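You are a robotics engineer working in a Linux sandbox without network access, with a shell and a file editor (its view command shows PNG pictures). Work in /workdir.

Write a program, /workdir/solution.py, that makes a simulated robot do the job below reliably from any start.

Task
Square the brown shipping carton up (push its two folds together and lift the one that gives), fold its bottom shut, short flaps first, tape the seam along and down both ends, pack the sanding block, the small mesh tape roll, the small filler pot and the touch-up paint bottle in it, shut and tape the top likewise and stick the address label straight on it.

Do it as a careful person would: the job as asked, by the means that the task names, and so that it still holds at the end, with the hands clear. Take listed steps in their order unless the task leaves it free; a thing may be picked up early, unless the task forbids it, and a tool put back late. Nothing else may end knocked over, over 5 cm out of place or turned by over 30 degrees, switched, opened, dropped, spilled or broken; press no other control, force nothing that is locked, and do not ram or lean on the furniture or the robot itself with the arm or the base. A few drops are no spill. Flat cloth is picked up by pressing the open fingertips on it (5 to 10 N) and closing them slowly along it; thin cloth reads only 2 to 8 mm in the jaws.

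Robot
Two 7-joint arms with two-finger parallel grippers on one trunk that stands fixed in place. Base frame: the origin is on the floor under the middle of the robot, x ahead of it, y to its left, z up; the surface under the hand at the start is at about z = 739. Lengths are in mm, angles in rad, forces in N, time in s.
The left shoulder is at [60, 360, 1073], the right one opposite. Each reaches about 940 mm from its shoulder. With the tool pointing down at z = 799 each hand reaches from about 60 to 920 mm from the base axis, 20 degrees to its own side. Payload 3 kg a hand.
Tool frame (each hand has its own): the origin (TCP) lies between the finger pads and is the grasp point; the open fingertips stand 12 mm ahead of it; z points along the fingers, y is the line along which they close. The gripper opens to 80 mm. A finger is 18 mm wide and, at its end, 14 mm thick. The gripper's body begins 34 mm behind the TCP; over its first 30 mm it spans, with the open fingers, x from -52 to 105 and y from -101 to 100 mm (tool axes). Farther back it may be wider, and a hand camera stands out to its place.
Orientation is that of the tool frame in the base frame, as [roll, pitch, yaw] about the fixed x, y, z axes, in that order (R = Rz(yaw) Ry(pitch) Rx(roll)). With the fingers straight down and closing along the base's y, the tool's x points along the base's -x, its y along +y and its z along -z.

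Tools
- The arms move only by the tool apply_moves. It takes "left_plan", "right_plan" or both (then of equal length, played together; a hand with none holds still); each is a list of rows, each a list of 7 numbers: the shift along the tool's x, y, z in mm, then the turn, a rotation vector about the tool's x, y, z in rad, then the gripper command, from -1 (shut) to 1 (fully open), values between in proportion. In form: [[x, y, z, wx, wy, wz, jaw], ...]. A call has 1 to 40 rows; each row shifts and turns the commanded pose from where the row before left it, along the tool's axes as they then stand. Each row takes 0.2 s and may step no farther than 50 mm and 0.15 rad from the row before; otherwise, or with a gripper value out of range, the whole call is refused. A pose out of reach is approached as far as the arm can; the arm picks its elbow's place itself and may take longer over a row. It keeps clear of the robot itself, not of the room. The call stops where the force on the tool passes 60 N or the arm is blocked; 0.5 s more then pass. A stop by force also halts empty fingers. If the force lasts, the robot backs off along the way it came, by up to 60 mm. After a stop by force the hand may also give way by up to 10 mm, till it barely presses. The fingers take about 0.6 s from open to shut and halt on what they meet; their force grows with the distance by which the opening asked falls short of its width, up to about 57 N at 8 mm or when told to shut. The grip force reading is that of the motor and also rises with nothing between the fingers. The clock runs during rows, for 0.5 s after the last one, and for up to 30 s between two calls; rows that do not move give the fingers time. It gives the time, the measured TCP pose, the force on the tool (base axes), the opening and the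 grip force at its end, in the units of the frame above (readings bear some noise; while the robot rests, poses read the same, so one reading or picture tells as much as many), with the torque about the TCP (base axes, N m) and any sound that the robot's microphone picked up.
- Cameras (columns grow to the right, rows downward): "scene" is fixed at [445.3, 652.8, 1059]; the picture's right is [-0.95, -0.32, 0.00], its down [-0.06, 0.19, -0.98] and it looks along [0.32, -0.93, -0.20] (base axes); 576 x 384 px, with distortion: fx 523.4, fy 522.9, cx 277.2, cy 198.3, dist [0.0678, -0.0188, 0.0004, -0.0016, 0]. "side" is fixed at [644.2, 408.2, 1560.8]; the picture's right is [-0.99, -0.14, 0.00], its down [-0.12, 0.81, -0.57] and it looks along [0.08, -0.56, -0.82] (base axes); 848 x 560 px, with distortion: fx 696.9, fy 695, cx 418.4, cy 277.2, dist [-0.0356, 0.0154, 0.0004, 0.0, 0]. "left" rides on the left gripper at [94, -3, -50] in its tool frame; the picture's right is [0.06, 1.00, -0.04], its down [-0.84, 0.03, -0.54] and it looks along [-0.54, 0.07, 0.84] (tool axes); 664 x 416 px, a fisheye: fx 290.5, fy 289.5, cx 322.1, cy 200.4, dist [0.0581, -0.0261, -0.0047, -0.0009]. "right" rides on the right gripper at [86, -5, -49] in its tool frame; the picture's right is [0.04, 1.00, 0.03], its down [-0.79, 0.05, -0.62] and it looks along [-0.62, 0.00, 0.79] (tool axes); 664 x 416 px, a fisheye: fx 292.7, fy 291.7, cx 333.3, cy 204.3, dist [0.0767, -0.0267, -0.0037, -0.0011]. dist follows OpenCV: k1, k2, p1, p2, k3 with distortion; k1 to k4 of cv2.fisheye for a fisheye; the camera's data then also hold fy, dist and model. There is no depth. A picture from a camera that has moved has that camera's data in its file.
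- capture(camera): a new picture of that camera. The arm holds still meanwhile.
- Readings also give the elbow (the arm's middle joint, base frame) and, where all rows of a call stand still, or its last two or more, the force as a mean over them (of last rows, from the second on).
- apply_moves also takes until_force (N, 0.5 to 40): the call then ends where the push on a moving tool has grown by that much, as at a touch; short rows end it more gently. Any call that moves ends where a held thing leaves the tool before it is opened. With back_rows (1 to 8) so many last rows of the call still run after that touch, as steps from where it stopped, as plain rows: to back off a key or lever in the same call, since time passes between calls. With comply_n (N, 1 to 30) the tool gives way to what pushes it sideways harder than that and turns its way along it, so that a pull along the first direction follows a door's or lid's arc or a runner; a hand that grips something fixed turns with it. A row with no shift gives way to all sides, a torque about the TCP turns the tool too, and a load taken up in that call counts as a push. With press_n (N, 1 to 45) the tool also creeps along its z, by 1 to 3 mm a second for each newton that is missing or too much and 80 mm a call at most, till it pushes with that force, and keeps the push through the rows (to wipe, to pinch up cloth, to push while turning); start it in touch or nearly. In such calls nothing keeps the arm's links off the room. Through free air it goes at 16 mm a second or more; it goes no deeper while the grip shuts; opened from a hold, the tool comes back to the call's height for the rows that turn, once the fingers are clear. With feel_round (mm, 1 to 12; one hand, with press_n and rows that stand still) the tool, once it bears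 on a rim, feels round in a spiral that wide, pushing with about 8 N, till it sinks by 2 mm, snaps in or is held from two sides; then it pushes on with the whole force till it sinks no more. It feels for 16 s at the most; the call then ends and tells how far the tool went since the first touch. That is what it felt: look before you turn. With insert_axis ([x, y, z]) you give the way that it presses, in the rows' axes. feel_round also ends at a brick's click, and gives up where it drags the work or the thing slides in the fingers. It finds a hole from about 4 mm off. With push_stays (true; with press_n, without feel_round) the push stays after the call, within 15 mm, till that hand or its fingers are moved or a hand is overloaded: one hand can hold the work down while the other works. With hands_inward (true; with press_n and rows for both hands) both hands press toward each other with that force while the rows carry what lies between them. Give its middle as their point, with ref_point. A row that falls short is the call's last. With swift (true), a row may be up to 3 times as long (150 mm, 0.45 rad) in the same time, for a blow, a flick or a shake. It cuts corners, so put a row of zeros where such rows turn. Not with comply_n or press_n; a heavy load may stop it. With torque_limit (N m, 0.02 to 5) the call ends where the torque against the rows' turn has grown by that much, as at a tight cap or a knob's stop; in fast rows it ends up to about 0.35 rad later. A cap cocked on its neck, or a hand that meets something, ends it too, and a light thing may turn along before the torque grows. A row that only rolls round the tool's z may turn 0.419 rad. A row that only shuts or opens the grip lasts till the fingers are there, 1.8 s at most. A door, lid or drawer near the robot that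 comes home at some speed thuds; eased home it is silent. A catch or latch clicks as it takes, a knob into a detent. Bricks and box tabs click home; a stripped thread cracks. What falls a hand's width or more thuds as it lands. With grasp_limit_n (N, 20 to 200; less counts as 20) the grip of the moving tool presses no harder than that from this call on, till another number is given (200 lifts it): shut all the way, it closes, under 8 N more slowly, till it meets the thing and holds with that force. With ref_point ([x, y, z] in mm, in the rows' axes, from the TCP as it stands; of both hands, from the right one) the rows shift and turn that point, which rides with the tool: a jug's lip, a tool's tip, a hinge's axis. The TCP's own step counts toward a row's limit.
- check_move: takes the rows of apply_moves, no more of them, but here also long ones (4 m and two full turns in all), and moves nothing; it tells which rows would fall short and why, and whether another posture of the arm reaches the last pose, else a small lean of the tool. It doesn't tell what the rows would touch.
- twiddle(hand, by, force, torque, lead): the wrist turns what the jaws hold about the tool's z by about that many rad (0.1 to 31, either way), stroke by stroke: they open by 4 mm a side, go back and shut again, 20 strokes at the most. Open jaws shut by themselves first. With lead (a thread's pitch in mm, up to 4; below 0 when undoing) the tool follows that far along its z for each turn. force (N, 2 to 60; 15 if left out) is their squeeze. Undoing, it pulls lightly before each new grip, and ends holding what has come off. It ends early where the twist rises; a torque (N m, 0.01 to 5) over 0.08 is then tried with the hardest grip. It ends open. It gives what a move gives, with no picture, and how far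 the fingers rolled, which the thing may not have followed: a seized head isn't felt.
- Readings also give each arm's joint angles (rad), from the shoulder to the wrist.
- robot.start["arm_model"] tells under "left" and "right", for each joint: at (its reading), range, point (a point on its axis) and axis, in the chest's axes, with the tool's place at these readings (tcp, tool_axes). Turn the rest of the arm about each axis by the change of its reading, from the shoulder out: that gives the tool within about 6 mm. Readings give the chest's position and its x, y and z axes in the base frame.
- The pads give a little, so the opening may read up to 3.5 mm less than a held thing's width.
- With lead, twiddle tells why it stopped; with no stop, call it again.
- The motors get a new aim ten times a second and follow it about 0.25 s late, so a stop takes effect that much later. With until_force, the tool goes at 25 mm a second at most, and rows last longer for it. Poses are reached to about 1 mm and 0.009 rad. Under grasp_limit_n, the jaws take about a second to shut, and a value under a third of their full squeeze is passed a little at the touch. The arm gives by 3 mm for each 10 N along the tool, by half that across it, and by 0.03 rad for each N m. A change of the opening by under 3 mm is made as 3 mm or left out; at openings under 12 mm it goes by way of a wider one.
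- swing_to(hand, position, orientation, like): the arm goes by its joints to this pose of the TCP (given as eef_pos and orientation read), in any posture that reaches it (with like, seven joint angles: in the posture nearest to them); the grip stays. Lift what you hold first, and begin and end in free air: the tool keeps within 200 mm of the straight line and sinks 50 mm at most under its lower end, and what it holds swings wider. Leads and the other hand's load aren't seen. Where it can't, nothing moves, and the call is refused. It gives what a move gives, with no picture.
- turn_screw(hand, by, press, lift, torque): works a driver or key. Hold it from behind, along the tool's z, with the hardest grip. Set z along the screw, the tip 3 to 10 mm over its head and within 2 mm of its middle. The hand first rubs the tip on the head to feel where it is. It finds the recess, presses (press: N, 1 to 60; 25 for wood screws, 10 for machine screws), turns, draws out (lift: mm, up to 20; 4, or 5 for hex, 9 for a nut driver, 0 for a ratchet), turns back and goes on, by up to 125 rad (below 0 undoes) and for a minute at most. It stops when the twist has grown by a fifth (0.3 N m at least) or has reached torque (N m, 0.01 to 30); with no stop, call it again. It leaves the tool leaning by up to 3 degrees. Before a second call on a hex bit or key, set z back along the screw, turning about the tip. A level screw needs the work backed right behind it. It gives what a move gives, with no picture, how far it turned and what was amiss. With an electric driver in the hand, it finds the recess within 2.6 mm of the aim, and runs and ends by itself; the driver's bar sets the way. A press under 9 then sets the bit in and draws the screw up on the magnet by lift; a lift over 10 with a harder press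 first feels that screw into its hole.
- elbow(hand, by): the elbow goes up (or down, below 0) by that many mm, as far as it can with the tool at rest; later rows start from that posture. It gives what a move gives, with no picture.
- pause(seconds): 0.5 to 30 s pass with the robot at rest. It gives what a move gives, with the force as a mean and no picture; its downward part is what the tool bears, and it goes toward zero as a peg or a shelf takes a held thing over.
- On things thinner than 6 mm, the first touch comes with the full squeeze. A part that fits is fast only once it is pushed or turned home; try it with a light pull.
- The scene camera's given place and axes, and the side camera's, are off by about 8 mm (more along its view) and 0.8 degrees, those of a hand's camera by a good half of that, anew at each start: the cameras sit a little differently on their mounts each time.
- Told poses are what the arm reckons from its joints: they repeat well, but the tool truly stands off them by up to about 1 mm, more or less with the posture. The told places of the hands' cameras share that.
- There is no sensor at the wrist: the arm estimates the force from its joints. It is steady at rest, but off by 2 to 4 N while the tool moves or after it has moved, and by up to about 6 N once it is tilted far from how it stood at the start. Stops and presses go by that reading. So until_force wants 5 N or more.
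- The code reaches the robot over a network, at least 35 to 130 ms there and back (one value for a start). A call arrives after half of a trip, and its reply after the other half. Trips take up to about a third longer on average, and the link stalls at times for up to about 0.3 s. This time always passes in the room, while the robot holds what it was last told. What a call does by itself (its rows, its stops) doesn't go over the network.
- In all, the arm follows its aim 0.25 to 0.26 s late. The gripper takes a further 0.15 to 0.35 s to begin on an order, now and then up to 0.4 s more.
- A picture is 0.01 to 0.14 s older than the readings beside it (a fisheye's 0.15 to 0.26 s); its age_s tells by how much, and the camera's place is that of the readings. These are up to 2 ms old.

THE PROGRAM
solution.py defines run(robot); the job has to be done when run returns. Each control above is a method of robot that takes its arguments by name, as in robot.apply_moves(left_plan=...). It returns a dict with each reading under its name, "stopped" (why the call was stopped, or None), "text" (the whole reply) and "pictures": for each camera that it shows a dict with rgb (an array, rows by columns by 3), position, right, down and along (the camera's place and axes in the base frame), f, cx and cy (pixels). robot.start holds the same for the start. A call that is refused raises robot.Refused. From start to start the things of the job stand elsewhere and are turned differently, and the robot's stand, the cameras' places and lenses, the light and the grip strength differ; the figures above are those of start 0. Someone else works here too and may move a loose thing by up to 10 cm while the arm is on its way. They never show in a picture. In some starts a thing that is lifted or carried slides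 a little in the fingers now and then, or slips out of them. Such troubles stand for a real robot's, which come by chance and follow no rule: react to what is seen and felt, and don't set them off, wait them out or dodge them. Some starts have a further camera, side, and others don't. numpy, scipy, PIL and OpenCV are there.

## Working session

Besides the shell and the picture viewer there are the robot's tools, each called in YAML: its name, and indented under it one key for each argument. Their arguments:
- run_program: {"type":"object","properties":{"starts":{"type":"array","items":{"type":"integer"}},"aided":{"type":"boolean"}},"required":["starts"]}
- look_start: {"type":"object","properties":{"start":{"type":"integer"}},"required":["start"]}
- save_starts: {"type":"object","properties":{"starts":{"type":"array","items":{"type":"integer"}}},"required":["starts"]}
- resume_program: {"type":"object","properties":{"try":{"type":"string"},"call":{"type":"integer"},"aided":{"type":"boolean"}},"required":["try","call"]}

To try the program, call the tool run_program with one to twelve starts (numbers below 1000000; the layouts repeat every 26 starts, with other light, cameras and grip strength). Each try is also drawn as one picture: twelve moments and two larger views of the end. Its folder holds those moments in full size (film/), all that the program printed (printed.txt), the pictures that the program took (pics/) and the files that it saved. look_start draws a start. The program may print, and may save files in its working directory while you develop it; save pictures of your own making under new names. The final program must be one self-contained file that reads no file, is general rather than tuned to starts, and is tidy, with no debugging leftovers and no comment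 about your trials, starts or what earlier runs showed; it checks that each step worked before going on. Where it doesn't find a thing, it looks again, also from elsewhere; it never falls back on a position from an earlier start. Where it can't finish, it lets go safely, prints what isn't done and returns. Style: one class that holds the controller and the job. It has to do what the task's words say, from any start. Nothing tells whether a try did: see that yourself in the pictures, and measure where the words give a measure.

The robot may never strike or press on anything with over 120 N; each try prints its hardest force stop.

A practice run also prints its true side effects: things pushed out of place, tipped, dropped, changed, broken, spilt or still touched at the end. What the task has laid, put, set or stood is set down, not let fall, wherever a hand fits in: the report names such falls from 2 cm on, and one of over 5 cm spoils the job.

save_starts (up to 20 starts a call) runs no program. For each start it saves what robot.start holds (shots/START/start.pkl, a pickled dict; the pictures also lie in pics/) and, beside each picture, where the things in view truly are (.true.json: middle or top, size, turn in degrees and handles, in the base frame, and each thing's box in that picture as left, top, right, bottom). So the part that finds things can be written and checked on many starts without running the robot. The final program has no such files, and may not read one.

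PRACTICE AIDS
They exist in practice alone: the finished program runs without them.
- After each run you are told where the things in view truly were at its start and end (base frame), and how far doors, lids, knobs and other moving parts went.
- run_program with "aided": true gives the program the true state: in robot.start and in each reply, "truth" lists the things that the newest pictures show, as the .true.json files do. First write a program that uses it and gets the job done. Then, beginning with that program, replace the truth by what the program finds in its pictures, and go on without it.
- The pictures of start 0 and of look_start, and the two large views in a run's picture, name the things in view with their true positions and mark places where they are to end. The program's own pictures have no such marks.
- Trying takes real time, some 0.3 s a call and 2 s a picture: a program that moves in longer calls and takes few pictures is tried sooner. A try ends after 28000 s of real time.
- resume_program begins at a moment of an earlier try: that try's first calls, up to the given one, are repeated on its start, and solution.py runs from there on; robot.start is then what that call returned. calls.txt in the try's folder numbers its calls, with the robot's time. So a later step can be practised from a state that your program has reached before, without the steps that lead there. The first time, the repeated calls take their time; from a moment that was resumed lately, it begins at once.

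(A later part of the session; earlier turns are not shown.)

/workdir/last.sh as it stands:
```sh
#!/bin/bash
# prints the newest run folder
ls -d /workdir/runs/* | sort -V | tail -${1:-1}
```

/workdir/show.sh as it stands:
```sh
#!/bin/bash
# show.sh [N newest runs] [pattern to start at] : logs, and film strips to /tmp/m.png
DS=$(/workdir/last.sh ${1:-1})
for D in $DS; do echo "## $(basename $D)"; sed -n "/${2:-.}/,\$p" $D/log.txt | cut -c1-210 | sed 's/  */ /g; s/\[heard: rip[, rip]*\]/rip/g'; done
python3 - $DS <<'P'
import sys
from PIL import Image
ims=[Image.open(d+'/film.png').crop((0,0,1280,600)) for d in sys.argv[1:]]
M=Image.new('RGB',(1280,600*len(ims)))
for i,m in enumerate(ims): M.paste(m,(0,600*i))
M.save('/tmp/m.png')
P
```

```bash
cd /workdir && ls runs/089_start24 | head -30; grep -n -E "drag|joints|swing|STOP" runs/089_start24/log.txt | head -60; cat dev/wrap.py
```

```text
after_fold2.pkl
after_pack.pkl
after_seal2.pkl
calls.txt
film
film.png
log.txt
look_246_pack_left.pkl
look_246_pack_right.pkl
look_250_pack_left.pkl
look_254_pack_left.pkl
look_260_pack_left.pkl
look_270_pack_right.pkl
look_287_pack_left.pkl
look_287_pack_right.pkl
look_291_pack_left.pkl
look_295_pack_left.pkl
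look_299_pack_left.pkl
look_303_pack_left.pkl
look_309_pack_left.pkl
look_319_pack_right.pkl
look_336_pack_left.pkl
look_336_pack_right.pkl
look_340_pack_left.pkl
look_344_pack_left.pkl
look_350_pack_left.pkl
look_360_pack_right.pkl
look_380_pack_left.pkl
look_380_pack_right.pkl
look_384_pack_left.pkl
3:  joints ready [ 0.4 -0.1 -0.1  2.3 -0.   0.9  0.3]
19:274 STOP pick:1019 L 0,-1,1 R 0,-3,-1 | c=3,-1,51 y0 th88 roll -180,-21,22 t0    [heard: thud]
26:  joints ready [ 0.5 -0.1 -0.2  2.3 -0.   0.9  0.3]
45:  joints pick [ 0.8  0.5 -0.3  1.5  0.2  1.1  0.2]
52:  joints ready [ 0.7 -0.1 -0.4  2.4 -0.1  0.9  0.4]
67:364 STOP pick:1019 L 1,0,1 R 0,-4,1 | c=3,-1,51 y0 th88 bottle -147,-117,30 t180    [heard: thud]
74:  joints ready [ 0.9 -0.1 -0.5  2.3 -0.1  0.9  0.4]
76:377 swing L 2,1,-1 R -1,-3,0 | c=3,-1,51 y0 th88   
94:  joints pick [ 0.6  0.5 -0.1  1.5  0.   1.1  0.3]
101:  joints ready [ 0.4 -0.1 -0.1  2.3 -0.   0.9  0.3]
115:457 STOP pick:1019 L 0,0,1 R 0,-3,2 | c=3,-1,51 y0 th88 pot -127,-72,26 t0    [heard: thud]
122:  joints ready [ 0.5 -0.1 -0.2  2.4 -0.   0.9  0.3]
130:488 drag:968 L 0,-1,0 R -1,-4,1 | c=3,-1,51 y0 th88   
131:490 drag:969 L 0,-1,0 R 0,-4,0 | c=1,-2,51 y0 th88 bottle 34,22,36 t174 roll 33,-58,29 t0   
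132:492 drag:972 L 0,-2,0 R -2,-5,0 | c=0,-2,51 y0 th88 bottle 34,22,36 t174 roll 32,-58,29 t0   
133:494 drag:973 L 0,-1,0 R -2,-5,0 | c=0,-2,51 y0 th88   
134:496 drag:974 L -1,0,0 R 1,-2,-2 | c=0,-2,51 y0 th88   
135:  see carton drag ('right',) c=2,-1,51 y0 th88 q0.90
144:516 STOP pick:1017 L 1,-1,1 R 1,-5,-2 | c=3,-1,51 y0 th88 pot -208,-53,26 t0  4 (left hand): the held thing left the tool; the commanded p  [heard: thud]
151:  joints ready [ 0.5 -0.1 -0.2  2.3 -0.   0.9  0.3]
168:565 drag:968 L 1,0,-1 R -1,-3,0 | c=2,-1,51 y0 th88   
169:567 drag:969 L 0,0,-1 R -1,-3,0 | c=1,-1,51 y0 th88 bottle 34,22,36 t174 roll 33,-57,29 t0   
170:569 drag:972 L 0,0,0 R -1,-3,0 | c=0,-1,51 y0 th88 bottle 34,23,36 t174 roll 33,-58,29 t0   
171:571 drag:973 L 0,0,0 R -1,-3,0 | c=1,-1,51 y0 th88   
172:573 drag:974 L 2,0,-2 R -1,-3,-1 | c=1,-1,51 y0 th88   
173:  see carton drag ('right',) c=2,0,51 y0 th88 q0.83
175:  joints pick [ 0.7  0.5 -0.3  1.5  0.1  1.1  0.2]
182:  joints ready [ 0.7 -0.1 -0.4  2.4 -0.1  0.9  0.4]
195:620 STOP pick:1019 L 1,1,0 R -1,-4,0 | c=3,-1,51 y0 th88 block -133,-20,12 t0    [heard: thud]
202:  joints ready [ 0.7 -0.1 -0.4  2.4 -0.1  0.9  0.4]
209:651 drag:968 L -1,0,0 R 0,-3,0 | c=2,0,51 y0 th88   
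210:653 drag:969 L 0,0,0 R 0,-3,0 | c=-1,-1,51 y0 th88 pot -38,-5,30 t0 bottle 31,22,36 t174 roll 32,-58,29 t0   
211:655 drag:972 L 0,-1,0 R -2,-3,0 | c=-1,-1,51 y0 th88 pot -38,-5,30 t0 bottle 31,21,36 t174 roll 31,-58,29 t0   
212:657 drag:973 L 0,0,0 R -2,-3,0 | c=-1,-1,51 y0 th88   
213:659 drag:974 L 1,0,-1 R -1,-5,0 | c=-1,-1,51 y0 th88   
214:  see carton drag ('right',) c=3,-1,51 y0 th88 q0.90
224:681 drag:968 L 0,-1,1 R -2,-4,1 | c=3,-1,51 y0 th88   
225:683 drag:969 L 0,-1,1 R -1,-4,0 | c=0,-2,51 y0 th88 pot -39,-7,30 t0 bottle 30,21,36 t174 roll 32,-58,29 t0   
226:685 drag:972 L -1,0,2 R 1,-4,-1 | c=-1,-2,51 y0 th88 pot -40,-7,30 t0 bottle 30,20,36 t174 roll 31,-59,29 t0   
227:687 drag:973 L -1,1,2 R 1,-4,-2 | c=-1,-2,51 y0 th88   
228:689 drag:974 L 1,2,-1 R -2,-4,-2 | c=-1,-2,51 y0 th88   
229:  see carton drag ('right',) c=3,-1,51 y0 th88 q0.88
231:  joints pick [ 0.8  0.5 -0.4  1.6  0.2  1.1  0.2]
254:735 swing L 0,0,2 R -1,-3,0 | c=1,-3,51 y0 th88   
256:738 swing L 0,0,2 R 0,-2,0 | c=1,-3,51 y0 th88   

# ======== dev wrapper
import pickle, base64, sys, traceback
_log = open('log.txt', 'w')
np.set_printoptions(precision=1, suppress=True, linewidth=200)
def log(*a):
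    print(*a, file=_log, flush=True)
def ints(x): return ','.join('%d' % round(float(a)) for a in x)

KNOWN = ('C', 'carton leaflet', 'label feeder', 'sanding', 'small', 'touch-up', 'address label', 'red tape gun')
class Dev(Packer):
    def __init__(self, robot):
        super().__init__(robot)
        self.n, self.T, self.said = 0, {}, ''
        if STATE: self.__dict__.update(pickle.loads(base64.b64decode(STATE)))
        self.take(robot.start)
        if STATE and 'gun_home' not in self.__dict__: self.gun_home = self.gun

    def take(self, r):
        for t in r.get('truth') or []:
            t['n'] = self.n
            self.T[t['name'].replace('brown shipping carton', 'C')] = t

    def call(self, name, **a):
        r = super().call(name, **a)
        self.n += 1
        if name == 'check_move':
            if 'every row' not in r['text']: log('  ODD short', ' '.join('%s:%d' % (f.name, f.lineno) for f in traceback.extract_stack()[-6:-4]), r['text'][:130].replace('hand would fall short', '').replace('\n', ' '))
            return r
        self.take(r)
        if name == 'swing_to': self.line('swing', r['stopped'])
        for s in r['text'].split('\n'):
            if s.strip() and not s.startswith(('left', 'right', 'chest', 'time_s', 'scene', 'side', 'stops so far', 'picture', 'taken', 'stopped in', 'hardest')): self.said += ' [' + s[:130] + ']'
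        return r

    def F(self): return np.array([self.u, self.v, UP]) if hasattr(self, 'u') else np.eye(3)

    def true(self):
        s = []; T = {k: t for k, t in self.T.items() if t['n'] == self.n}
        if not hasattr(self, 'u'): return ''
        for a, b in (('C', 'C back wall'), ('C left wall', 'C right wall')):
            if a in T and b in T:
                s.append('c=' + ints(self.F() @ ((np.array(T[a]['centre']) + T[b]['centre']) / 2 - self.centre))); break
        else:
            if 'C' in T: s.append('w=' + ints(self.F() @ (np.array(T['C']['centre']) - self.centre)))
        if 'C' in T: s.append('y%d' % ((T['C']['yaw'] - self.yaw + 45) % 90 - 45) + (' tilt%d' % T['C']['tilt']) * (T['C']['tilt'] != 90))
        for k in ('C left wall', 'C right wall', 'C back wall'):
            if k in T: s.append('th%d' % round(180 - T[k]['now'] if 'back' in k else T[k]['now'])); break
        for e in ('bottom', 'top'):
            now = np.array([self.T[k]['now'] if k in self.T else 0 for k in ('C %s %s flap' % (w, e) for w in ('left', 'right', 'front', 'back'))])
            if abs(now - self.__dict__.setdefault('was', {}).get(e, 0)).max() > 2.5: s.append(e[0] + ':' + ints(now)); self.was[e] = now
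        if 'red tape gun' in T and self.roller is not None:
            H = self.at('right'); s.append('gun ' + ints(H[:3, :3].T @ (T['red tape gun']['centre'] - H[:3, 3])))
            s.append('roller ' + ints(self.F() @ (H[:3, 3] + H[:3, :3] @ self.roller - self.centre)))
        for k in ('small filler pot', 'touch-up paint bottle', 'small mesh tape roll', 'sanding block', 'address label', 'touch-up goods board'):
            if k in T:
                now = (ints(self.F() @ (np.array(T[k]['centre']) - self.centre)), T[k]['tilt']); was = self.__dict__.setdefault('was', {}).get(k)
                if was is not None and np.linalg.norm(np.subtract(was, T[k]['centre'])) > 1.5: s.append('%s %s t%d' % (k.split()[-1], *now) + ' y%d' % (T[k]['yaw'] - self.yaw + 90) * ('label' in k))
                self.was[k] = T[k]['centre']
        return ' '.join(s) if T else ''

    def line(self, tag, stopped, extra=''):
        F = self.F()
        extra += ''.join(' grip%s %d/%d' % (h[0], self.gap(h), self.now[h + '_finger_force']) for h in HANDS if self.now[h + '_finger_force'] > 8 and self.gap(h) > 2 and tag[:4] in ('pick', 'fetc', 'stee'))
        log(self.n, tag, 'L', ints(F @ self.force('left')), 'R', ints(F @ self.force('right')), '|', self.true(), extra, (stopped or '')[15:75], self.said); self.said = ''

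    def go(self, left=None, right=None, **k):
        try:
            s = super().go(left, right, **k)
        except RuntimeError:
            self.line('STOP %s:%d' % (sys._getframe(1).f_code.co_name, sys._getframe(1).f_lineno), self.now['stopped']); raise
        extra = ''
        for h, p in zip(HANDS, (left, right)):
            if p is not None:
                p = p[-1] if isinstance(p, list) else p
                far, ang = apart(self.at(h), p)
                if (far > 12 or ang > .07) and 'until_force' not in k: extra += ' MISS %s %s %.2f q %s' % (h, ints(self.F() @ (self.at(h) - p)[:3, 3]), ang, np.array(self.now[h + '_joint angles']))
        if extra: extra += '\n      ' + ' '.join(x for x in self.now['text'].split('\n') if not x.startswith(('left_', 'right_', 'chest', 'time_s')))[:330]
        f = sys._getframe(1)
        while f.f_code.co_name in ('both', '<lambda>', 'move'): f = f.f_back
        self.line('%s:%d' % (f.f_code.co_name, f.f_lineno), self.now['stopped'], extra)
        return s

    def look(self, *hands):
        V = super().look(*hands)
        f = sys._getframe(1)
        while f.f_code.co_name in ('locate', 'labelled'): f = f.f_back
        for h, v in zip(hands, V):
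            pickle.dump(dict(v.picture, hand=h, tag=f.f_code.co_name, step=self.step, tool=self.at(h), gap=self.gap(h), T=self.T, n=self.n, state={k: self.__dict__.get(k) for k in ('centre', 'yaw', 'table', 'site', 'rim', 'mount')}), open('look_%03d_%s_%s.pkl' % (self.n, self.step, h), 'wb'))
        return V

    def truly(self, name):
        k = {'flat carton': 'C', 'tape gun': 'red tape gun', 'label': 'address label', 'tray': 'touch-up goods board', 'block': 'sanding block', 'roll': 'small mesh tape roll', 'pot': 'small filler pot', 'bottle': 'touch-up paint bottle'}.get(name)
        if k not in self.T: return None
        t = self.T[k]
        return np.r_[(t['centre'] + rot(UP, t['yaw']) @ {'flat carton': [85, 0, 0], 'tape gun': [37, 9, 0]}.get(name, [0, 0, 0]))[:2], t['yaw'] + 90 * (name in ('flat carton', 'label'))]

    def told(self, how, name, job):
        n = None
        try:
            n = job(); return n
        finally:
            t = self.truly(name); d = FITS[-1][0].copy() if t is None else FITS[-1][0][:3] - t; d[2] = (d[2] + 90) % 180 - 90
            d[2] *= name not in ('roll', 'pot', 'bottle')
            odd = n is None or t is not None and (np.hypot(*d[:2]) > (12 if name == 'tray' else 4.5) or abs(d[2]) > 2)
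            log('  ODD' if odd else '  see', how, name, d, 'q%.2f' % FITS[-1][1], 's%.2f' % SWEEPS[-1][1] if how == 'find' else '')

    def find_good(self, name, views):
        g = super().find_good(name, views); d = g.place[:2] - self.truly(name)[:2]
        log('  ODD' if np.hypot(*d) > 5 or g.model.args[1] else '  see', 'good', name, d, 'lying' * g.model.args[1], 'q%.2f/%.2f s%.2f/%.2f' % (FITS[-2][1], FITS[-1][1], SWEEPS[-2][1], SWEEPS[-1][1]))
        return g

    def find(self, name, *a): return self.told('find', name, lambda: Packer.find(self, name, *a))
    def confirm(self, name, *a): return self.told('confirm', name, lambda: Packer.confirm(self, name, *a))

    def locate(self, *a):
        try:
            return super().locate(*a)
        finally:
            t = self.true(); m = re.match(r'c=(-?\d+),(-?\d+)', t)
            log('  ODD carton' if FITS[-1][1] < .45 or m and np.hypot(int(m[1]), int(m[2])) > 4.5 else '  see carton', sys._getframe(1).f_code.co_name, a[1:], t[:24], 'q%.2f' % FITS[-1][1])

    def touch(self, hand, T):
        level = super().touch(hand, T)
        log('  see touch %s %.1f' % (hand, level), 'err %.1f' % (self.table + level - self.T['C']['foot_top_z'][0] - .5) if 'C' in self.T else '')
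        return level

    def tape_tint(self, view, away, up):
        x = super().tape_tint(view, away, up)
        if up == -30:
            t = [Packer.tape_tint(self, view, away, -d) for d in (14, 30, 48)]
            log('  ODD leg' if min(t) < .2 else '  leg', away, '%.2f %.2f %.2f' % tuple(t))
        return x

    def let_go(self):
        log('LET GO', str(sys.exc_info()[1])[:200])
        self.setbacks = getattr(self, 'setbacks', 0) + 1
        if self.setbacks > 6: raise KeyError('too many setbacks')
        super().let_go()
#EXTRA

FITS, SWEEPS, _fit, _sweep = [], [], fit, sweep
def fit(*a): FITS.append(_fit(*a)); return FITS[-1]
def sweep(*a): SWEEPS.append(_sweep(*a)); return SWEEPS[-1]

def run(robot):
    d = Dev(robot)
    for s in STEPS:
        log('==', s, 't=%d' % d.now['time_s'])
        d.step = s; step = getattr(d, s.rstrip('2'))
        try:
            d.insist(step) if s.rstrip('2') in ('take_folds', 'seal', 'label') else step()
        except RuntimeError as e:
            log('TROUBLE', e); print('TROUBLE', s, e); break
        except Exception:
            log('\n'.join(x[:160] for x in traceback.format_exc().split('\n') if '^^' not in x and '~~' not in x and 'robot_link' not in x)[-700:]); print('CRASH', s); break
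        [g.__dict__.pop('model', None) for g in [*d.goods.values(), *d.packed.values()]]
        pickle.dump({k: v for k, v in d.__dict__.items() if k not in ('robot', 'now')}, open('after_%s.pkl' % s, 'wb'))
```

View /workdir/runs/089_start24/film.png

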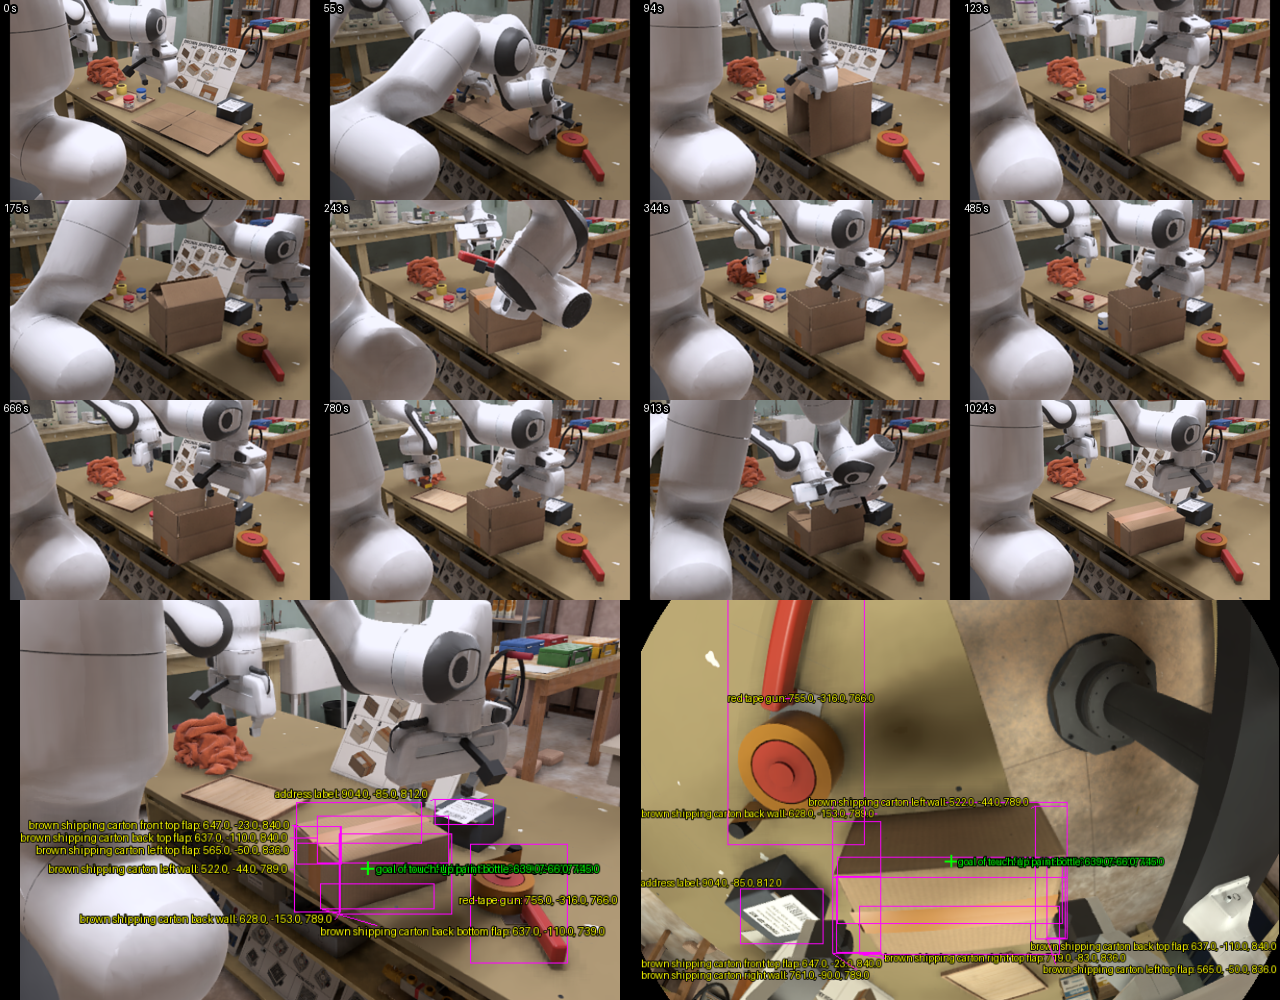

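```bash
cd /workdir && ls runs | grep -E "^08[78]" && ./mk.py - take_folds label && cat brief.sh
```

```text
087_start18206
087_start20807
087_start24
087_start31211
088_start18206
088_start20807
088_start24
088_start31211
#!/bin/bash
# brief.sh N : short report of the newest N runs
for D in $(/workdir/last.sh ${1:-1}); do echo "## $(basename $D) $(grep '^==' $D/log.txt | tail -1)"; grep -E "ODD|STOP|LET GO|TROUBLE|Error|thud|would meet" $D/log.txt | awk '!(/ODD short/ && seen[$3 $4]++)' | cut -c1-${2:-160} | sed 's/  */ /g' | head -16; done; /workdir/show.sh ${1:-1} NOTHING >/dev/null
```

run_program:
  starts: [20807,31211,13,22,16]
  aided: true

```text
start 20807: the program ran to its end; ended at 1252 s after 1076 calls; force stops 1, the hardest at 63 N; side effects: owner gun is still touched; picture: runs/090_start20807/film.png
truly, at the start (base frame, mm): brown shipping carton middle [716.0, -37.0, 740.0], turned -80.0 degrees; sanding block middle [647.0, 234.0, 759.0], turned 127.0 degrees; brown shipping carton inside top [672.0, -44.0, 827.0], turned -80.0 degrees; small mesh tape roll middle [752.0, 323.0, 768.0], turned -20.0 degrees; small filler pot middle [765.0, 240.0, 773.0], turned 167.0 degrees; touch-up paint bottle middle [612.0, 323.0, 774.0], turned 98.0 degrees; address label middle [955.0, -223.0, 814.0], turned -77.0 degrees; brown shipping carton back bottom flap middle [652.0, -220.0, 750.0], turned to 0.0 degrees (shut 90.0, open 0.0); brown shipping carton right bottom flap middle [662.0, -254.0, 743.0], turned to -0.0 degrees (shut 90.0, open 0.0); brown shipping carton front bottom flap middle [623.0, -53.0, 740.0], turned to 0.0 degrees (shut 90.0, open 0.0); brown shipping carton left bottom flap middle [621.0, -17.0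, 747.0], turned to 0.0 degrees (shut 90.0, open 0.0); brown shipping carton back wall middle [745.0, -204.0, 750.0], turned to 178.0 degrees (shut 90.0, open 0.0); brown shipping carton left wall middle [710.0, -2.0, 747.0], turned to 2.0 degrees (shut 90.0, open 0.0); touch-up goods board middle [690.0, 279.0, 745.0], turned -84.0 degrees; brown shipping carton back top flap middle [837.0, -188.0, 750.0], turned to 0.0 degrees (shut 90.0, open 0.0); red tape gun middle [797.0, -442.0, 768.0], turned 61.0 degrees
truly, at the end (base frame, mm): brown shipping carton middle [661.0, -30.0, 791.0], turned -11.0 degrees; sanding block middle [651.0, -88.0, 825.0], turned 80.0 degrees; brown shipping carton inside top [644.0, -120.0, 757.0], turned -11.0 degrees; small mesh tape roll middle [586.0, -134.0, 782.0], turned 2.0 degrees; small filler pot middle [651.0, -97.0, 771.0], turned 28.0 degrees; touch-up paint bottle middle [670.0, -141.0, 781.0], turned -69.0 degrees; address label middle [955.0, -223.0, 814.0], turned -77.0 degrees; red tape gun middle [743.0, -434.0, 994.0], turned 18.0 degrees; brown shipping carton left top flap middle [573.0, -94.0, 848.0], turned to 89.7 degrees (shut 90.0, open 0.0); brown shipping carton front top flap middle [655.0, -66.0, 848.0], turned to 87.9 degrees (shut 90.0, open 0.0); brown shipping carton back wall middle [636.0, -201.0, 812.0], turned to 92.3 degrees (shut 90.0, open 0.0); brown shipping carton left wall middle [529.0, -93.0, 802.0], turned to 87.7 degrees (shut 90.0, open 0.0); brown shipping carton back top flap middle [645.0, -152.0, 859.0], turned to 88.3 degrees (shut 90.0, open 0.0); touch-up goods board middle [690.0, 279.0, 745.0], turned -84.0 degrees; brown shipping carton right top flap middle [727.0,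 -126.0, 848.0], turned to 89.7 degrees (shut 90.0, open 0.0); brown shipping carton left bottom flap middle [570.0, -105.0, 755.0], turned to 89.7 degrees (shut 90.0, open 0.0)
truly, parts that move: brown shipping carton back bottom flap turns from 90 (shut) to 0 (open) degrees: 0 at the start, -0.1 to 90.3 on the way, 89.8 at the end; brown shipping carton right bottom flap turns from 90 (shut) to 0 (open) degrees: -0 at the start, -0 to 91.5 on the way, 89.7 at the end; brown shipping carton front bottom flap turns from 90 (shut) to 0 (open) degrees: 0 at the start, -4 to 90.3 on the way, 82.8 at the end; brown shipping carton left bottom flap turns from 90 (shut) to 0 (open) degrees: 0 at the start, 0 to 97 on the way, 89.7 at the end; brown shipping carton back wall turns from 90 (shut) to 0 (open) degrees: 178 at the start, 89.7 to 178 on the way, 92.3 at the end; brown shipping carton left wall turns from 90 (shut) to 0 (open) degrees: 2 at the start, 2 to 90.3 on the way, 87.7 at the end; brown shipping carton back top flap turns from 90 (shut) to 0 (open) degrees: 0 at the start, 0 to 89.4 on the way, 88.3 at the end; brown shipping carton left top flap turns from 90 (shut) to 0 (open) degrees: 0 at the start, 0 to 90.4 on the way, 89.7 at the end
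drop roll 11 12
Trying again: test drop.
drop bottle 10 11
Trying again: test drop.
drop pot 10 11
Trying again: test drop.
Trying again: the block is not where it was.
drop block 19 20
Trying again: test drop.
Trying again: the carton doesn't show as it should stand.
Trying again: the carton doesn't show as it should stand.
Trying again: the flaps don't shut.
While letting go: a pose is out of reach.
While letting go: stopped in row 1 (left hand): the force on the tool passed its limit at 63 N (the readings are from after the stop); the commanded pose is now the measured one.
Trying again: the tape gun could not be laid back.
Trying again: a pose is out of reach.
While letting go: a pose is out of reach.
TROUBLE seal2 the tape gun could not be laid back

start 31211: the program ran to its end; ended at 1435 s after 1202 calls; force stops 0; side effects: owner paint on the floor; owner paint was dropped, not set down; picture: runs/090_start31211/film.png
truly, at the start (base frame, mm): brown shipping carton middle [745.0, -183.0, 748.0], turned -131.0 degrees; sanding block middle [700.0, 80.0, 764.0], turned 71.0 degrees; brown shipping carton inside top [711.0, -154.0, 835.0], turned -131.0 degrees; small mesh tape roll middle [849.0, 84.0, 775.0], turned 29.0 degrees; small filler pot middle [739.0, 138.0, 778.0], turned -75.0 degrees; touch-up paint bottle middle [822.0, 8.0, 785.0], turned 43.0 degrees; address label middle [867.0, -389.0, 821.0], turned -104.0 degrees; brown shipping carton right bottom flap middle [543.0, -279.0, 751.0], turned to -0.0 degrees (shut 90.0, open 0.0); brown shipping carton back bottom flap middle [563.0, -249.0, 758.0], turned to 0.0 degrees (shut 90.0, open 0.0); brown shipping carton back wall middle [633.0, -311.0, 758.0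], turned to 178.0 degrees (shut 90.0, open 0.0); brown shipping carton back top flap middle [704.0, -373.0, 758.0], turned to 0.0 degrees (shut 90.0, open 0.0); brown shipping carton front bottom flap middle [674.0, -121.0, 748.0], turned to 0.0 degrees (shut 90.0, open 0.0); red tape gun middle [634.0, -577.0, 775.0], turned -32.0 degrees; touch-up goods board middle [777.0, 78.0, 752.0], turned -122.0 degrees; brown shipping carton left bottom flap middle [700.0, -97.0, 755.0], turned to 0.0 degrees (shut 90.0, open 0.0); brown shipping carton left wall middle [768.0, -156.0, 755.0], turned to 2.0 degrees (shut 90.0, open 0.0)
truly, at the end (base frame, mm): brown shipping carton middle [654.0, -52.0, 799.0], turned -9.0 degrees; sanding block middle [648.0, -104.0, 815.0], turned 175.0 degrees; brown shipping carton inside top [640.0, -137.0, 754.0], turned -9.0 degrees; small mesh tape roll middle [595.0, -163.0, 776.0], turned 33.0 degrees; small filler pot middle [645.0, -108.0, 776.0], turned 161.0 degrees; touch-up paint bottle middle [261.0, -18.0, 28.0], turned 169.0 degrees; address label middle [639.0, -181.0, 851.0], turned -98.0 degrees; brown shipping carton back top flap middle [639.0, -181.0, 849.0], turned to 90.2 degrees (shut 90.0, open 0.0); brown shipping carton left top flap middle [566.0, -124.0, 845.0], turned to 90.0 degrees (shut 90.0, open 0.0); brown shipping carton front top flap middle [647.0, -94.0, 849.0], turned to 90.2 degrees (shut 90.0, open 0.0); brown shipping carton back wall middle [632.0, -224.0, 799.0], turned to 92.3 degrees (shut 90.0, open 0.0); brown shipping carton left wall middle [523.0, -118.0, 799.0], turned to 87.7 degrees (shut 90.0, open 0.0); brown shipping carton left bottom flap middle [566.0, -124.0, 752.0],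 turned to 89.7 degrees (shut 90.0, open 0.0); brown shipping carton back bottom flap middle [639.0, -181.0, 748.0], turned to 90.0 degrees (shut 90.0, open 0.0); brown shipping carton right wall middle [763.0, -158.0, 799.0], turned to 87.7 degrees (shut 90.0, open 0.0); brown shipping carton front bottom flap middle [647.0, -94.0, 748.0], turned to 90.0 degrees (shut 90.0, open 0.0)
truly, parts that move: brown shipping carton right bottom flap turns from 90 (shut) to 0 (open) degrees: -0 at the start, -0 to 92 on the way, 89.7 at the end; brown shipping carton back bottom flap turns from 90 (shut) to 0 (open) degrees: 0 at the start, 0 to 90.3 on the way, 90 at the end; brown shipping carton back wall turns from 90 (shut) to 0 (open) degrees: 178 at the start, 90.4 to 178 on the way, 92.3 at the end; brown shipping carton back top flap turns from 90 (shut) to 0 (open) degrees: 0 at the start, -0.2 to 90.3 on the way, 90.2 at the end; brown shipping carton front bottom flap turns from 90 (shut) to 0 (open) degrees: 0 at the start, -3.9 to 90.3 on the way, 90 at the end; brown shipping carton left bottom flap turns from 90 (shut) to 0 (open) degrees: 0 at the start, 0 to 94.7 on the way, 89.7 at the end; brown shipping carton left wall turns from 90 (shut) to 0 (open) degrees: 2 at the start, 2 to 89.6 on the way, 87.7 at the end; brown shipping carton right wall turns from 90 (shut) to 0 (open) degrees: 2 at the start, 2 to 89.6 on the way, 87.7 at the end
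Trying again: stopped in row 9 (right hand): the held thing left the tool; the commanded pose is now the measured one.
Trying again: stopped in row 6 (right hand): the held thing left the tool; the commanded pose is now the measured one.
Trying again: stopped in row 6 (right hand): the held thing left the tool; the commanded pose is now the measured one.
drop roll 10 11
Trying again: test drop.
drop bottle 9 10
Trying again: test drop.
Trying again: the bottle was not found.
Trying again: the bottle was not found.
Trying again: the bottle was not found.
Trying again: the bottle was not found.
GAVE UP bottle the bottle was not found
drop pot 12 14
Trying again: test drop.
drop block 6 7
Trying again: test drop.
Trying again: something is in the way beside the block.
Trying again: something is in the way beside the block.
Trying again: something is in the way beside the block.
The label sits 1 mm from the middle of the flap, turned by 1.6 degrees.

start 13: the program ran to its end; ended at 1144 s after 938 calls; force stops 0; side effects: touch-up paint bottle was let fall 2 cm into its place; picture: runs/090_start13/film.png
truly, at the start (base frame, mm): brown shipping carton middle [703.0, -83.0, 740.0], turned -79.0 degrees; sanding block middle [781.0, 278.0, 758.0], turned 83.0 degrees; brown shipping carton inside top [659.0, -91.0, 827.0], turned -79.0 degrees; small mesh tape roll middle [796.0, 168.0, 767.0], turned -168.0 degrees; small filler pot middle [611.0, 196.0, 769.0], turned -165.0 degrees; touch-up paint bottle middle [645.0, 255.0, 774.0], turned 85.0 degrees; address label middle [934.0, -241.0, 814.0], turned -89.0 degrees; brown shipping carton back bottom flap middle [643.0, -268.0, 750.0], turned to 0.0 degrees (shut 90.0, open 0.0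); brown shipping carton right bottom flap middle [654.0, -301.0, 743.0], turned to -0.0 degrees (shut 90.0, open 0.0); brown shipping carton back wall middle [736.0, -250.0, 750.0], turned to 178.0 degrees (shut 90.0, open 0.0); brown shipping carton front bottom flap middle [611.0, -101.0, 740.0], turned to 0.0 degrees (shut 90.0, open 0.0); brown shipping carton left bottom flap middle [608.0, -66.0, 747.0], turned to 0.0 degrees (shut 90.0, open 0.0); brown shipping carton left wall middle [696.0, -48.0, 747.0], turned to 2.0 degrees (shut 90.0, open 0.0); brown shipping carton back top flap middle [828.0, -232.0, 750.0], turned to 0.0 degrees (shut 90.0, open 0.0); red tape gun middle [767.0, -425.0, 767.0], turned -16.0 degrees; brown shipping carton front top flap middle [795.0, -65.0, 740.0], turned to 0.0 degrees (shut 90.0, open 0.0)
truly, at the end (base frame, mm): brown shipping carton middle [648.0, -13.0, 791.0], turned -9.0 degrees; sanding block middle [642.0, -68.0, 806.0], turned 172.0 degrees; brown shipping carton inside top [634.0, -99.0, 746.0], turned -9.0 degrees; small mesh tape roll middle [591.0, -108.0, 768.0], turned -130.0 degrees; small filler pot middle [642.0, -67.0, 767.0], turned 18.0 degrees; touch-up paint bottle middle [664.0, -133.0, 767.0], turned 63.0 degrees; address label middle [632.0, -140.0, 843.0], turned -98.0 degrees; brown shipping carton back top flap middle [634.0, -143.0, 841.0], turned to 90.2 degrees (shut 90.0, open 0.0); brown shipping carton left top flap middle [560.0, -85.0, 838.0], turned to 90.0 degrees (shut 90.0, open 0.0); brown shipping carton front top flap middle [641.0, -56.0, 841.0], turned to 90.2 degrees (shut 90.0, open 0.0); brown shipping carton back wall middle [627.0, -185.0, 791.0], turned to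 92.3 degrees (shut 90.0, open 0.0); brown shipping carton left wall middle [517.0, -81.0, 791.0], turned to 87.7 degrees (shut 90.0, open 0.0); brown shipping carton back bottom flap middle [634.0, -143.0, 740.0], turned to 90.0 degrees (shut 90.0, open 0.0); brown shipping carton left bottom flap middle [560.0, -85.0, 744.0], turned to 89.7 degrees (shut 90.0, open 0.0); brown shipping carton right wall middle [758.0, -118.0, 791.0], turned to 87.7 degrees (shut 90.0, open 0.0); brown shipping carton front bottom flap middle [641.0, -56.0, 740.0], turned to 90.0 degrees (shut 90.0, open 0.0)
truly, parts that move: brown shipping carton back bottom flap turns from 90 (shut) to 0 (open) degrees: 0 at the start, 0 to 90.3 on the way, 90 at the end; brown shipping carton right bottom flap turns from 90 (shut) to 0 (open) degrees: -0 at the start, -0 to 92.6 on the way, 89.7 at the end; brown shipping carton back wall turns from 90 (shut) to 0 (open) degrees: 178 at the start, 89.2 to 178 on the way, 92.3 at the end; brown shipping carton front bottom flap turns from 90 (shut) to 0 (open) degrees: 0 at the start, -3.7 to 90.3 on the way, 90 at the end; brown shipping carton left bottom flap turns from 90 (shut) to 0 (open) degrees: 0 at the start, 0 to 96.1 on the way, 89.7 at the end; brown shipping carton left wall turns from 90 (shut) to 0 (open) degrees: 2 at the start, 2 to 90.8 on the way, 87.7 at the end; brown shipping carton back top flap turns from 90 (shut) to 0 (open) degrees: 0 at the start, -0.5 to 90.3 on the way, 90.2 at the end; brown shipping carton front top flap turns from 90 (shut) to 0 (open) degrees: 0 at the start, 0 to 90.3 on the way, 90.2 at the end
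drop roll 9 10
Trying again: test drop.
drop bottle 11 12
Trying again: test drop.
drop pot 9 10
Trying again: test drop.
drop block 10 11
Trying again: test drop.
The label sits 2 mm from the middle of the flap, turned by 0.8 degrees.

start 22: the program ran to its end; ended at 1160 s after 1012 calls; force stops 0; side effects: owner filler on the floor; owner filler was dropped, not set down; picture: runs/090_start22/film.png
truly, at the start (base frame, mm): brown shipping carton middle [712.0, 29.0, 741.0], turned -107.0 degrees; sanding block middle [842.0, 295.0, 757.0], turned -114.0 degrees; brown shipping carton inside top [669.0, 42.0, 828.0], turned -107.0 degrees; small mesh tape roll middle [814.0, 224.0, 768.0], turned -129.0 degrees; small filler pot middle [696.0, 340.0, 772.0], turned 12.0 degrees; touch-up paint bottle middle [680.0, 246.0, 776.0], turned 91.0 degrees; address label middle [919.0, -196.0, 814.0], turned -94.0 degrees; brown shipping carton back bottom flap middle [573.0, -107.0, 751.0], turned to 0.0 degrees (shut 90.0, open 0.0); brown shipping carton right bottom flap middle [567.0, -141.0, 744.0], turned to -0.0 degrees (shut 90.0, open 0.0); brown shipping carton back wall middle [663.0, -134.0, 751.0], turned to 178.0 degrees (shut 90.0, open 0.0); touch-up goods board middle [763.0, 269.0, 745.0], turned 74.0 degrees; brown shipping carton back top flap middle [753.0, -161.0, 751.0], turned to 0.0 degrees (shut 90.0, open 0.0); brown shipping carton right top flap middle [739.0, -193.0, 744.0], turned to -0.0 degrees (shut 90.0, open 0.0); brown shipping carton front bottom flap middle [622.0, 56.0, 741.0], turned to 0.0 degrees (shut 90.0, open 0.0); brown shipping carton left bottom flap middle [636.0, 88.0, 748.0],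 turned to 0.0 degrees (shut 90.0, open 0.0); red tape gun middle [752.0, -389.0, 768.0], turned 47.0 degrees
truly, at the end (base frame, mm): brown shipping carton middle [629.0, 55.0, 792.0], turned -8.0 degrees; sanding block middle [620.0, 5.0, 755.0], turned -8.0 degrees; brown shipping carton inside top [616.0, -31.0, 747.0], turned -8.0 degrees; small mesh tape roll middle [565.0, -54.0, 770.0], turned -107.0 degrees; small filler pot middle [532.0, 78.0, 26.0], turned 130.0 degrees; touch-up paint bottle middle [640.0, -71.0, 768.0], turned 76.0 degrees; address label middle [613.0, -72.0, 844.0], turned -99.0 degrees; brown shipping carton back top flap middle [615.0, -75.0, 842.0], turned to 90.2 degrees (shut 90.0, open 0.0); brown shipping carton left top flap middle [541.0, -18.0, 838.0], turned to 90.0 degrees (shut 90.0, open 0.0); brown shipping carton front top flap middle [622.0, 12.0, 842.0], turned to 90.2 degrees (shut 90.0, open 0.0); brown shipping carton right top flap middle [696.0, -44.0, 838.0], turned to 90.0 degrees (shut 90.0, open 0.0); brown shipping carton back wall middle [608.0, -117.0, 791.0], turned to 91.8 degrees (shut 90.0, open 0.0); brown shipping carton left wall middle [498.0, -13.0, 792.0], turned to 88.2 degrees (shut 90.0, open 0.0); brown shipping carton left bottom flap middle [541.0, -18.0, 745.0], turned to 89.7 degrees (shut 90.0, open 0.0); brown shipping carton back bottom flap middle [615.0, -75.0, 741.0], turned to 90.0 degrees (shut 90.0, open 0.0); brown shipping carton front bottom flap middle [622.0, 12.0, 741.0], turned to 90.0 degrees (shut 90.0, open 0.0)
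truly, parts that move: brown shipping carton back bottom flap turns from 90 (shut) to 0 (open) degrees: 0 at the start, -0.1 to 90.3 on the way, 90 at the end; brown shipping carton right bottom flap turns from 90 (shut) to 0 (open) degrees: -0 at the start, -0 to 92.7 on the way, 89.7 at the end; brown shipping carton back wall turns from 90 (shut) to 0 (open) degrees: 178 at the start, 89.4 to 178 on the way, 91.8 at the end; brown shipping carton back top flap turns from 90 (shut) to 0 (open) degrees: 0 at the start, -0.4 to 90.3 on the way, 90.2 at the end; brown shipping carton right top flap turns from 90 (shut) to 0 (open) degrees: -0 at the start, -4.3 to 90.1 on the way, 90 at the end; brown shipping carton front bottom flap turns from 90 (shut) to 0 (open) degrees: 0 at the start, -4.5 to 90.3 on the way, 90 at the end; brown shipping carton left bottom flap turns from 90 (shut) to 0 (open) degrees: 0 at the start, 0 to 95.4 on the way, 89.7 at the end; brown shipping carton left wall turns from 90 (shut) to 0 (open) degrees: 2 at the start, 2 to 90.6 on the way, 88.2 at the end
drop roll 12 13
Trying again: test drop.
drop bottle 8 9
Trying again: test drop.
drop pot 10 12
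Trying again: test drop.
Trying again: the pot is not where it was.
Trying again: the fingers missed the pot.
Trying again: a pose is out of reach.
Trying again: a pose is out of reach.
GAVE UP pot a pose is out of reach
drop block 11 12
Trying again: test drop.
The label sits 5 mm from the middle of the flap, turned by 0.6 degrees.

start 16: the program ran to its end; ended at 1383 s after 1079 calls; force stops 0; side effects: owner filler on the floor; owner paint on the floor; owner paint was dropped, not set down; owner filler was dropped, not set down; sanding block was let fall 2 cm into its place; small filler pot was let fall 22 cm into its place; picture: runs/090_start16/film.png
truly, at the start (base frame, mm): brown shipping carton middle [743.0, 10.0, 742.0], turned -110.0 degrees; sanding block middle [780.0, 343.0, 758.0], turned -92.0 degrees; brown shipping carton inside top [701.0, 25.0, 828.0], turned -110.0 degrees; small mesh tape roll middle [607.0, 277.0, 770.0], turned 98.0 degrees; small filler pot middle [737.0, 245.0, 770.0], turned 93.0 degrees; touch-up paint bottle middle [637.0, 363.0, 777.0], turned -168.0 degrees; address label middle [893.0, -174.0, 815.0], turned -81.0 degrees; brown shipping carton back wall middle [686.0, -150.0, 751.0], turned to 178.0 degrees (shut 90.0, open 0.0); brown shipping carton back bottom flap middle [597.0, -118.0, 751.0], turned to 0.0 degrees (shut 90.0, open 0.0); brown shipping carton right wall middle [674.0, -183.0, 745.0], turned to 2.0 degrees (shut 90.0, open 0.0); brown shipping carton right bottom flap middle [589.0, -153.0, 745.0], turned to -0.0 degrees (shut 90.0, open 0.0); brown shipping carton back top flap middle [774.0, -182.0, 751.0], turned to 0.0 degrees (shut 90.0, open 0.0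); brown shipping carton right top flap middle [759.0, -213.0, 745.0], turned to -0.0 degrees (shut 90.0, open 0.0); touch-up goods board middle [703.0, 314.0, 745.0], turned 82.0 degrees; red tape gun middle [731.0, -381.0, 769.0], turned -8.0 degrees; brown shipping carton front bottom flap middle [655.0, 42.0, 742.0], turned to 0.0 degrees (shut 90.0, open 0.0)
truly, at the end (base frame, mm): brown shipping carton middle [638.0, 41.0, 792.0], turned -11.0 degrees; sanding block middle [631.0, -7.0, 756.0], turned -10.0 degrees; brown shipping carton inside top [622.0, -44.0, 748.0], turned -11.0 degrees; small mesh tape roll middle [580.0, -70.0, 771.0], turned 102.0 degrees; small filler pot middle [602.0, 66.0, 26.0], turned 48.0 degrees; touch-up paint bottle middle [322.0, -42.0, 22.0], turned -105.0 degrees; address label middle [618.0, -88.0, 845.0], turned -101.0 degrees; brown shipping carton back top flap middle [620.0, -88.0, 843.0], turned to 90.2 degrees (shut 90.0, open 0.0); brown shipping carton left top flap middle [548.0, -29.0, 839.0], turned to 90.0 degrees (shut 90.0, open 0.0); brown shipping carton front top flap middle [630.0, -1.0, 843.0], turned to 90.2 degrees (shut 90.0, open 0.0); brown shipping carton right top flap middle [702.0, -61.0, 839.0], turned to 90.0 degrees (shut 90.0, open 0.0); brown shipping carton back wall middle [612.0, -131.0, 792.0], turned to 92.0 degrees (shut 90.0, open 0.0); brown shipping carton left wall middle [505.0, -22.0, 792.0], turned to 88.0 degrees (shut 90.0, open 0.0); brown shipping carton left bottom flap middle [548.0, -29.0, 745.0], turned to 89.7 degrees (shut 90.0, open 0.0); brown shipping carton back bottom flap middle [620.0, -88.0, 742.0], turned to 90.0 degrees (shut 90.0, open 0.0); brown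 shipping carton right wall middle [745.0, -68.0, 792.0], turned to 88.0 degrees (shut 90.0, open 0.0)
truly, parts that move: brown shipping carton back wall turns from 90 (shut) to 0 (open) degrees: 178 at the start, 88.5 to 178 on the way, 92 at the end; brown shipping carton back bottom flap turns from 90 (shut) to 0 (open) degrees: 0 at the start, -0.2 to 90.3 on the way, 90 at the end; brown shipping carton right wall turns from 90 (shut) to 0 (open) degrees: 2 at the start, 2 to 91.6 on the way, 88 at the end; brown shipping carton right bottom flap turns from 90 (shut) to 0 (open) degrees: -0 at the start, -0 to 93.3 on the way, 89.7 at the end; brown shipping carton back top flap turns from 90 (shut) to 0 (open) degrees: 0 at the start, -0.3 to 90.3 on the way, 90.2 at the end; brown shipping carton right top flap turns from 90 (shut) to 0 (open) degrees: -0 at the start, -0 to 91 on the way, 90 at the end; brown shipping carton front bottom flap turns from 90 (shut) to 0 (open) degrees: 0 at the start, -4.5 to 90.3 on the way, 90 at the end; brown shipping carton left bottom flap turns from 90 (shut) to 0 (open) degrees: 0 at the start, 0 to 97.5 on the way, 89.7 at the end
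drop roll 9 11
Trying again: test drop.
drop bottle 11 12
Trying again: test drop.
Trying again: the bottle was not found.
Trying again: a pose is out of reach.
Trying again: the bottle was not found.
Trying again: the bottle was not found.
GAVE UP bottle the bottle was not found
drop pot 9 10
Trying again: test drop.
Trying again: the pot is not where it was.
Trying again: the fingers missed the pot.
Trying again: the fingers missed the pot.
Trying again: the pot was not found.
GAVE UP pot the fingers missed the pot
drop block 10 12
Trying again: test drop.
The label sits 1 mm from the middle of the flap, turned by 0.1 degrees.
```

```bash
cd /workdir; for s in 22 16; do echo "## $s"; sed -n '/== pack/,/== fold2/p' runs/090_start$s/log.txt | grep -E "pot|bottle|LET GO|MISS" | cut -c1-190 | sed 's/  */ /g' | head -48; done
```

```text
## 22
 see good bottle [0.2 0.1] q0.20/0.41 s0.04/0.06
 see good pot [-0.1 -0.7] q0.30/0.40 s0.02/0.03
LET GO test drop
 see good bottle [0.6 0.5] q0.15/0.21 s0.05/0.06
 see good pot [-0.5 0.7] q0.43/0.46 s0.02/0.03
 see good bottle [-0.2 0.1] q0.20/0.40 s0.03/0.06
 see good pot [-0.1 -0.7] q0.31/0.40 s0.02/0.03
 see confirm bottle [ 0.7 0.8 -0. ] q0.81 
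390 pick:1014 L 0,2,-2 R 0,1,1 | c=2,0,52 y0 th88 bottle -365,-22,106 t0 gripl 46/17 
396 STOP pick:1019 L -1,0,1 R 1,2,0 | c=2,0,52 y0 th88 bottle -145,-83,24 t89 [heard: thud]
LET GO test drop
 ODD good bottle [0.5 1.2] lying q1.14/1.15 s0.06/0.11
 see good pot [-0.5 0.8] q0.42/0.45 s0.02/0.03
 see confirm bottle [ 2.1 -0. 0. ] q0.77 
437 pick:1012 L 0,2,1 R -1,2,1 | c=2,0,52 y0 th88 bottle -144,-82,23 t89 gripl 61/17 
439 pick:1014 L 0,0,-2 R 0,1,0 | w=-85,-2,52 y0 th88 bottle -145,-82,93 t89 gripl 61/17 
443 pick:1019 L 0,-1,-2 R 0,1,1 | c=3,-1,52 y0 th88 bottle -88,-1,262 t89 gripl 61/17 
445 stow:1038 L 0,0,4 R 0,2,1 | c=2,-6,52 y0 th88 t:0,-3,0,0 bottle 34,24,51 t96 roll 33,-48,31 t8 
449 stow:1040 L 1,0,6 R 0,2,1 | c=3,-7,52 y0 th88 bottle 35,22,29 t93 roll 34,-55,30 t1 
 see good pot [-0.6 -0.2] q0.34/0.38 s0.02/0.03
 see confirm pot [ 0.2 0.2 -0. ] q0.99 
480 pick:1014 L 0,0,-2 R 0,2,0 | c=2,-1,52 y0 th88 pot -459,-12,103 t0 gripl 52/17 
486 STOP pick:1019 L 0,1,0 R 0,1,1 | c=3,0,52 y0 th88 pot -174,-137,-713 t180 [heard: thud, thud]
LET GO test drop
 ODD good pot [290.1 216.7] lying q0.36/0.75 s0.01/0.02
 ODD confirm pot [290.6 212. 0. ] q-0.00 
LET GO the pot is not where it was
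 ODD good pot [291.9 224.9] lying q0.34/0.61 s0.02/0.03
 ODD confirm pot [292. 224. -0.] q0.19 
LET GO the fingers missed the pot
 ODD good pot [466.5 -35.8] lying q0.32/0.65 s0.02/0.02
LET GO a pose is out of reach
 ODD good pot [463.6 -61.5] lying q0.29/0.75 s0.02/0.02
LET GO a pose is out of reach
 ODD good pot [467.1 -35.9] lying q0.24/0.66 s0.02/0.03
LET GO a pose is out of reach
LET GO test drop
771 drag:972 L 0,2,-1 R 0,1,1 | c=-1,-1,52 y0 th88 bottle 34,28,29 t93 roll 30,-50,31 t0 
799 drag:969 L 0,2,-2 R 1,1,0 | c=-1,-1,52 y0 th88 bottle 35,28,29 t93 roll 30,-50,31 t0 
801 drag:972 L 0,2,-2 R 0,1,1 | c=-1,-1,52 y0 th88 bottle 35,27,29 t93 roll 30,-51,31 t0 
## 16
 see good bottle [-0.7 -0.6] q0.20/0.33 s0.04/0.05
 see good pot [-0.8 -0.8] q0.14/0.29 s0.03/0.03
LET GO test drop
 see good bottle [-1.2 -0.3] q0.14/0.28 s0.05/0.06
 see good pot [-0.5 -0.6] q0.07/0.25 s0.02/0.03
 see good bottle [-0.7 -0.2] q0.19/0.35 s0.04/0.05
 see good pot [-0.8 -0.8] q0.16/0.25 s0.03/0.03
 see confirm bottle [ 0.2 -1.1 -0. ] q1.00 
364 pick:1014 L -1,-1,-2 R -1,-2,0 | c=0,-1,52 y0 th88 bottle -471,-100,106 t0 gripl 44/17 
370 STOP pick:1019 L -1,1,-1 R 0,-1,0 | c=2,-3,52 y0 th88 bottle -109,-242,-296 t12 [heard: thud]
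LET GO test drop
372 let_go:296 L -1,1,-1 R 1,-2,-1 | c=2,-3,52 y0 th88 bottle -10,-337,-718 t89 [heard: thud]
LET GO the bottle was not found
 ODD good bottle [691.8 164.7] lying q0.27/0.63 s0.02/0.02
 see good pot [0.3 0. ] q0.09/0.15 s0.02/0.04
LET GO a pose is out of reach
LET GO the bottle was not found
LET GO the bottle was not found
LET GO the bottle was not found
 see good pot [-0.3 -0.3] q0.15/0.29 s0.03/0.03
 see confirm pot [ 0.2 -1. 0. ] q1.10 
568 pick:1014 L 0,0,-3 R 0,-1,-2 | c=0,-1,52 y0 th88 pot -373,20,100 t0 gripl 53/18 
574 STOP pick:1019 L -1,0,0 R 1,-1,0 | c=2,-2,52 y0 th88 pot -128,-245,-714 t89 [heard: thud, thud]
LET GO test drop
576 let_go:296 L -1,0,0 R 1,-1,0 | c=2,-2,52 y0 th88 pot -168,-89,-714 t89 
578 let_go:299 L -1,0,-1 R 0,-2,-2 | c=2,-2,52 y0 th88 pot -170,-81,-714 t89 
 ODD good pot [164.1 269.1] lying q0.12/0.22 s0.02/0.01
 ODD confirm pot [159.8 268.5 -0. ] q0.20 
LET GO the pot is not where it was
 ODD good pot [149.3 279.2] lying q0.32/0.65 s0.02/0.02
 ODD confirm pot [146.1 272.9 0. ] q0.38 
LET GO the fingers missed the pot
 ODD good pot [163.9 267.5] lying q0.37/0.98 s0.01/0.01
 ODD confirm pot [159.5 267.1 -0. ] q0.22 
LET GO the fingers missed the pot
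LET GO the pot was not found
 ODD good pot [159.7 266.7] lying q0.19/0.32 s0.02/0.01
 ODD confirm pot [155.8 267.8 -0. ] q0.25 
LET GO the fingers missed the pot
LET GO test drop
```

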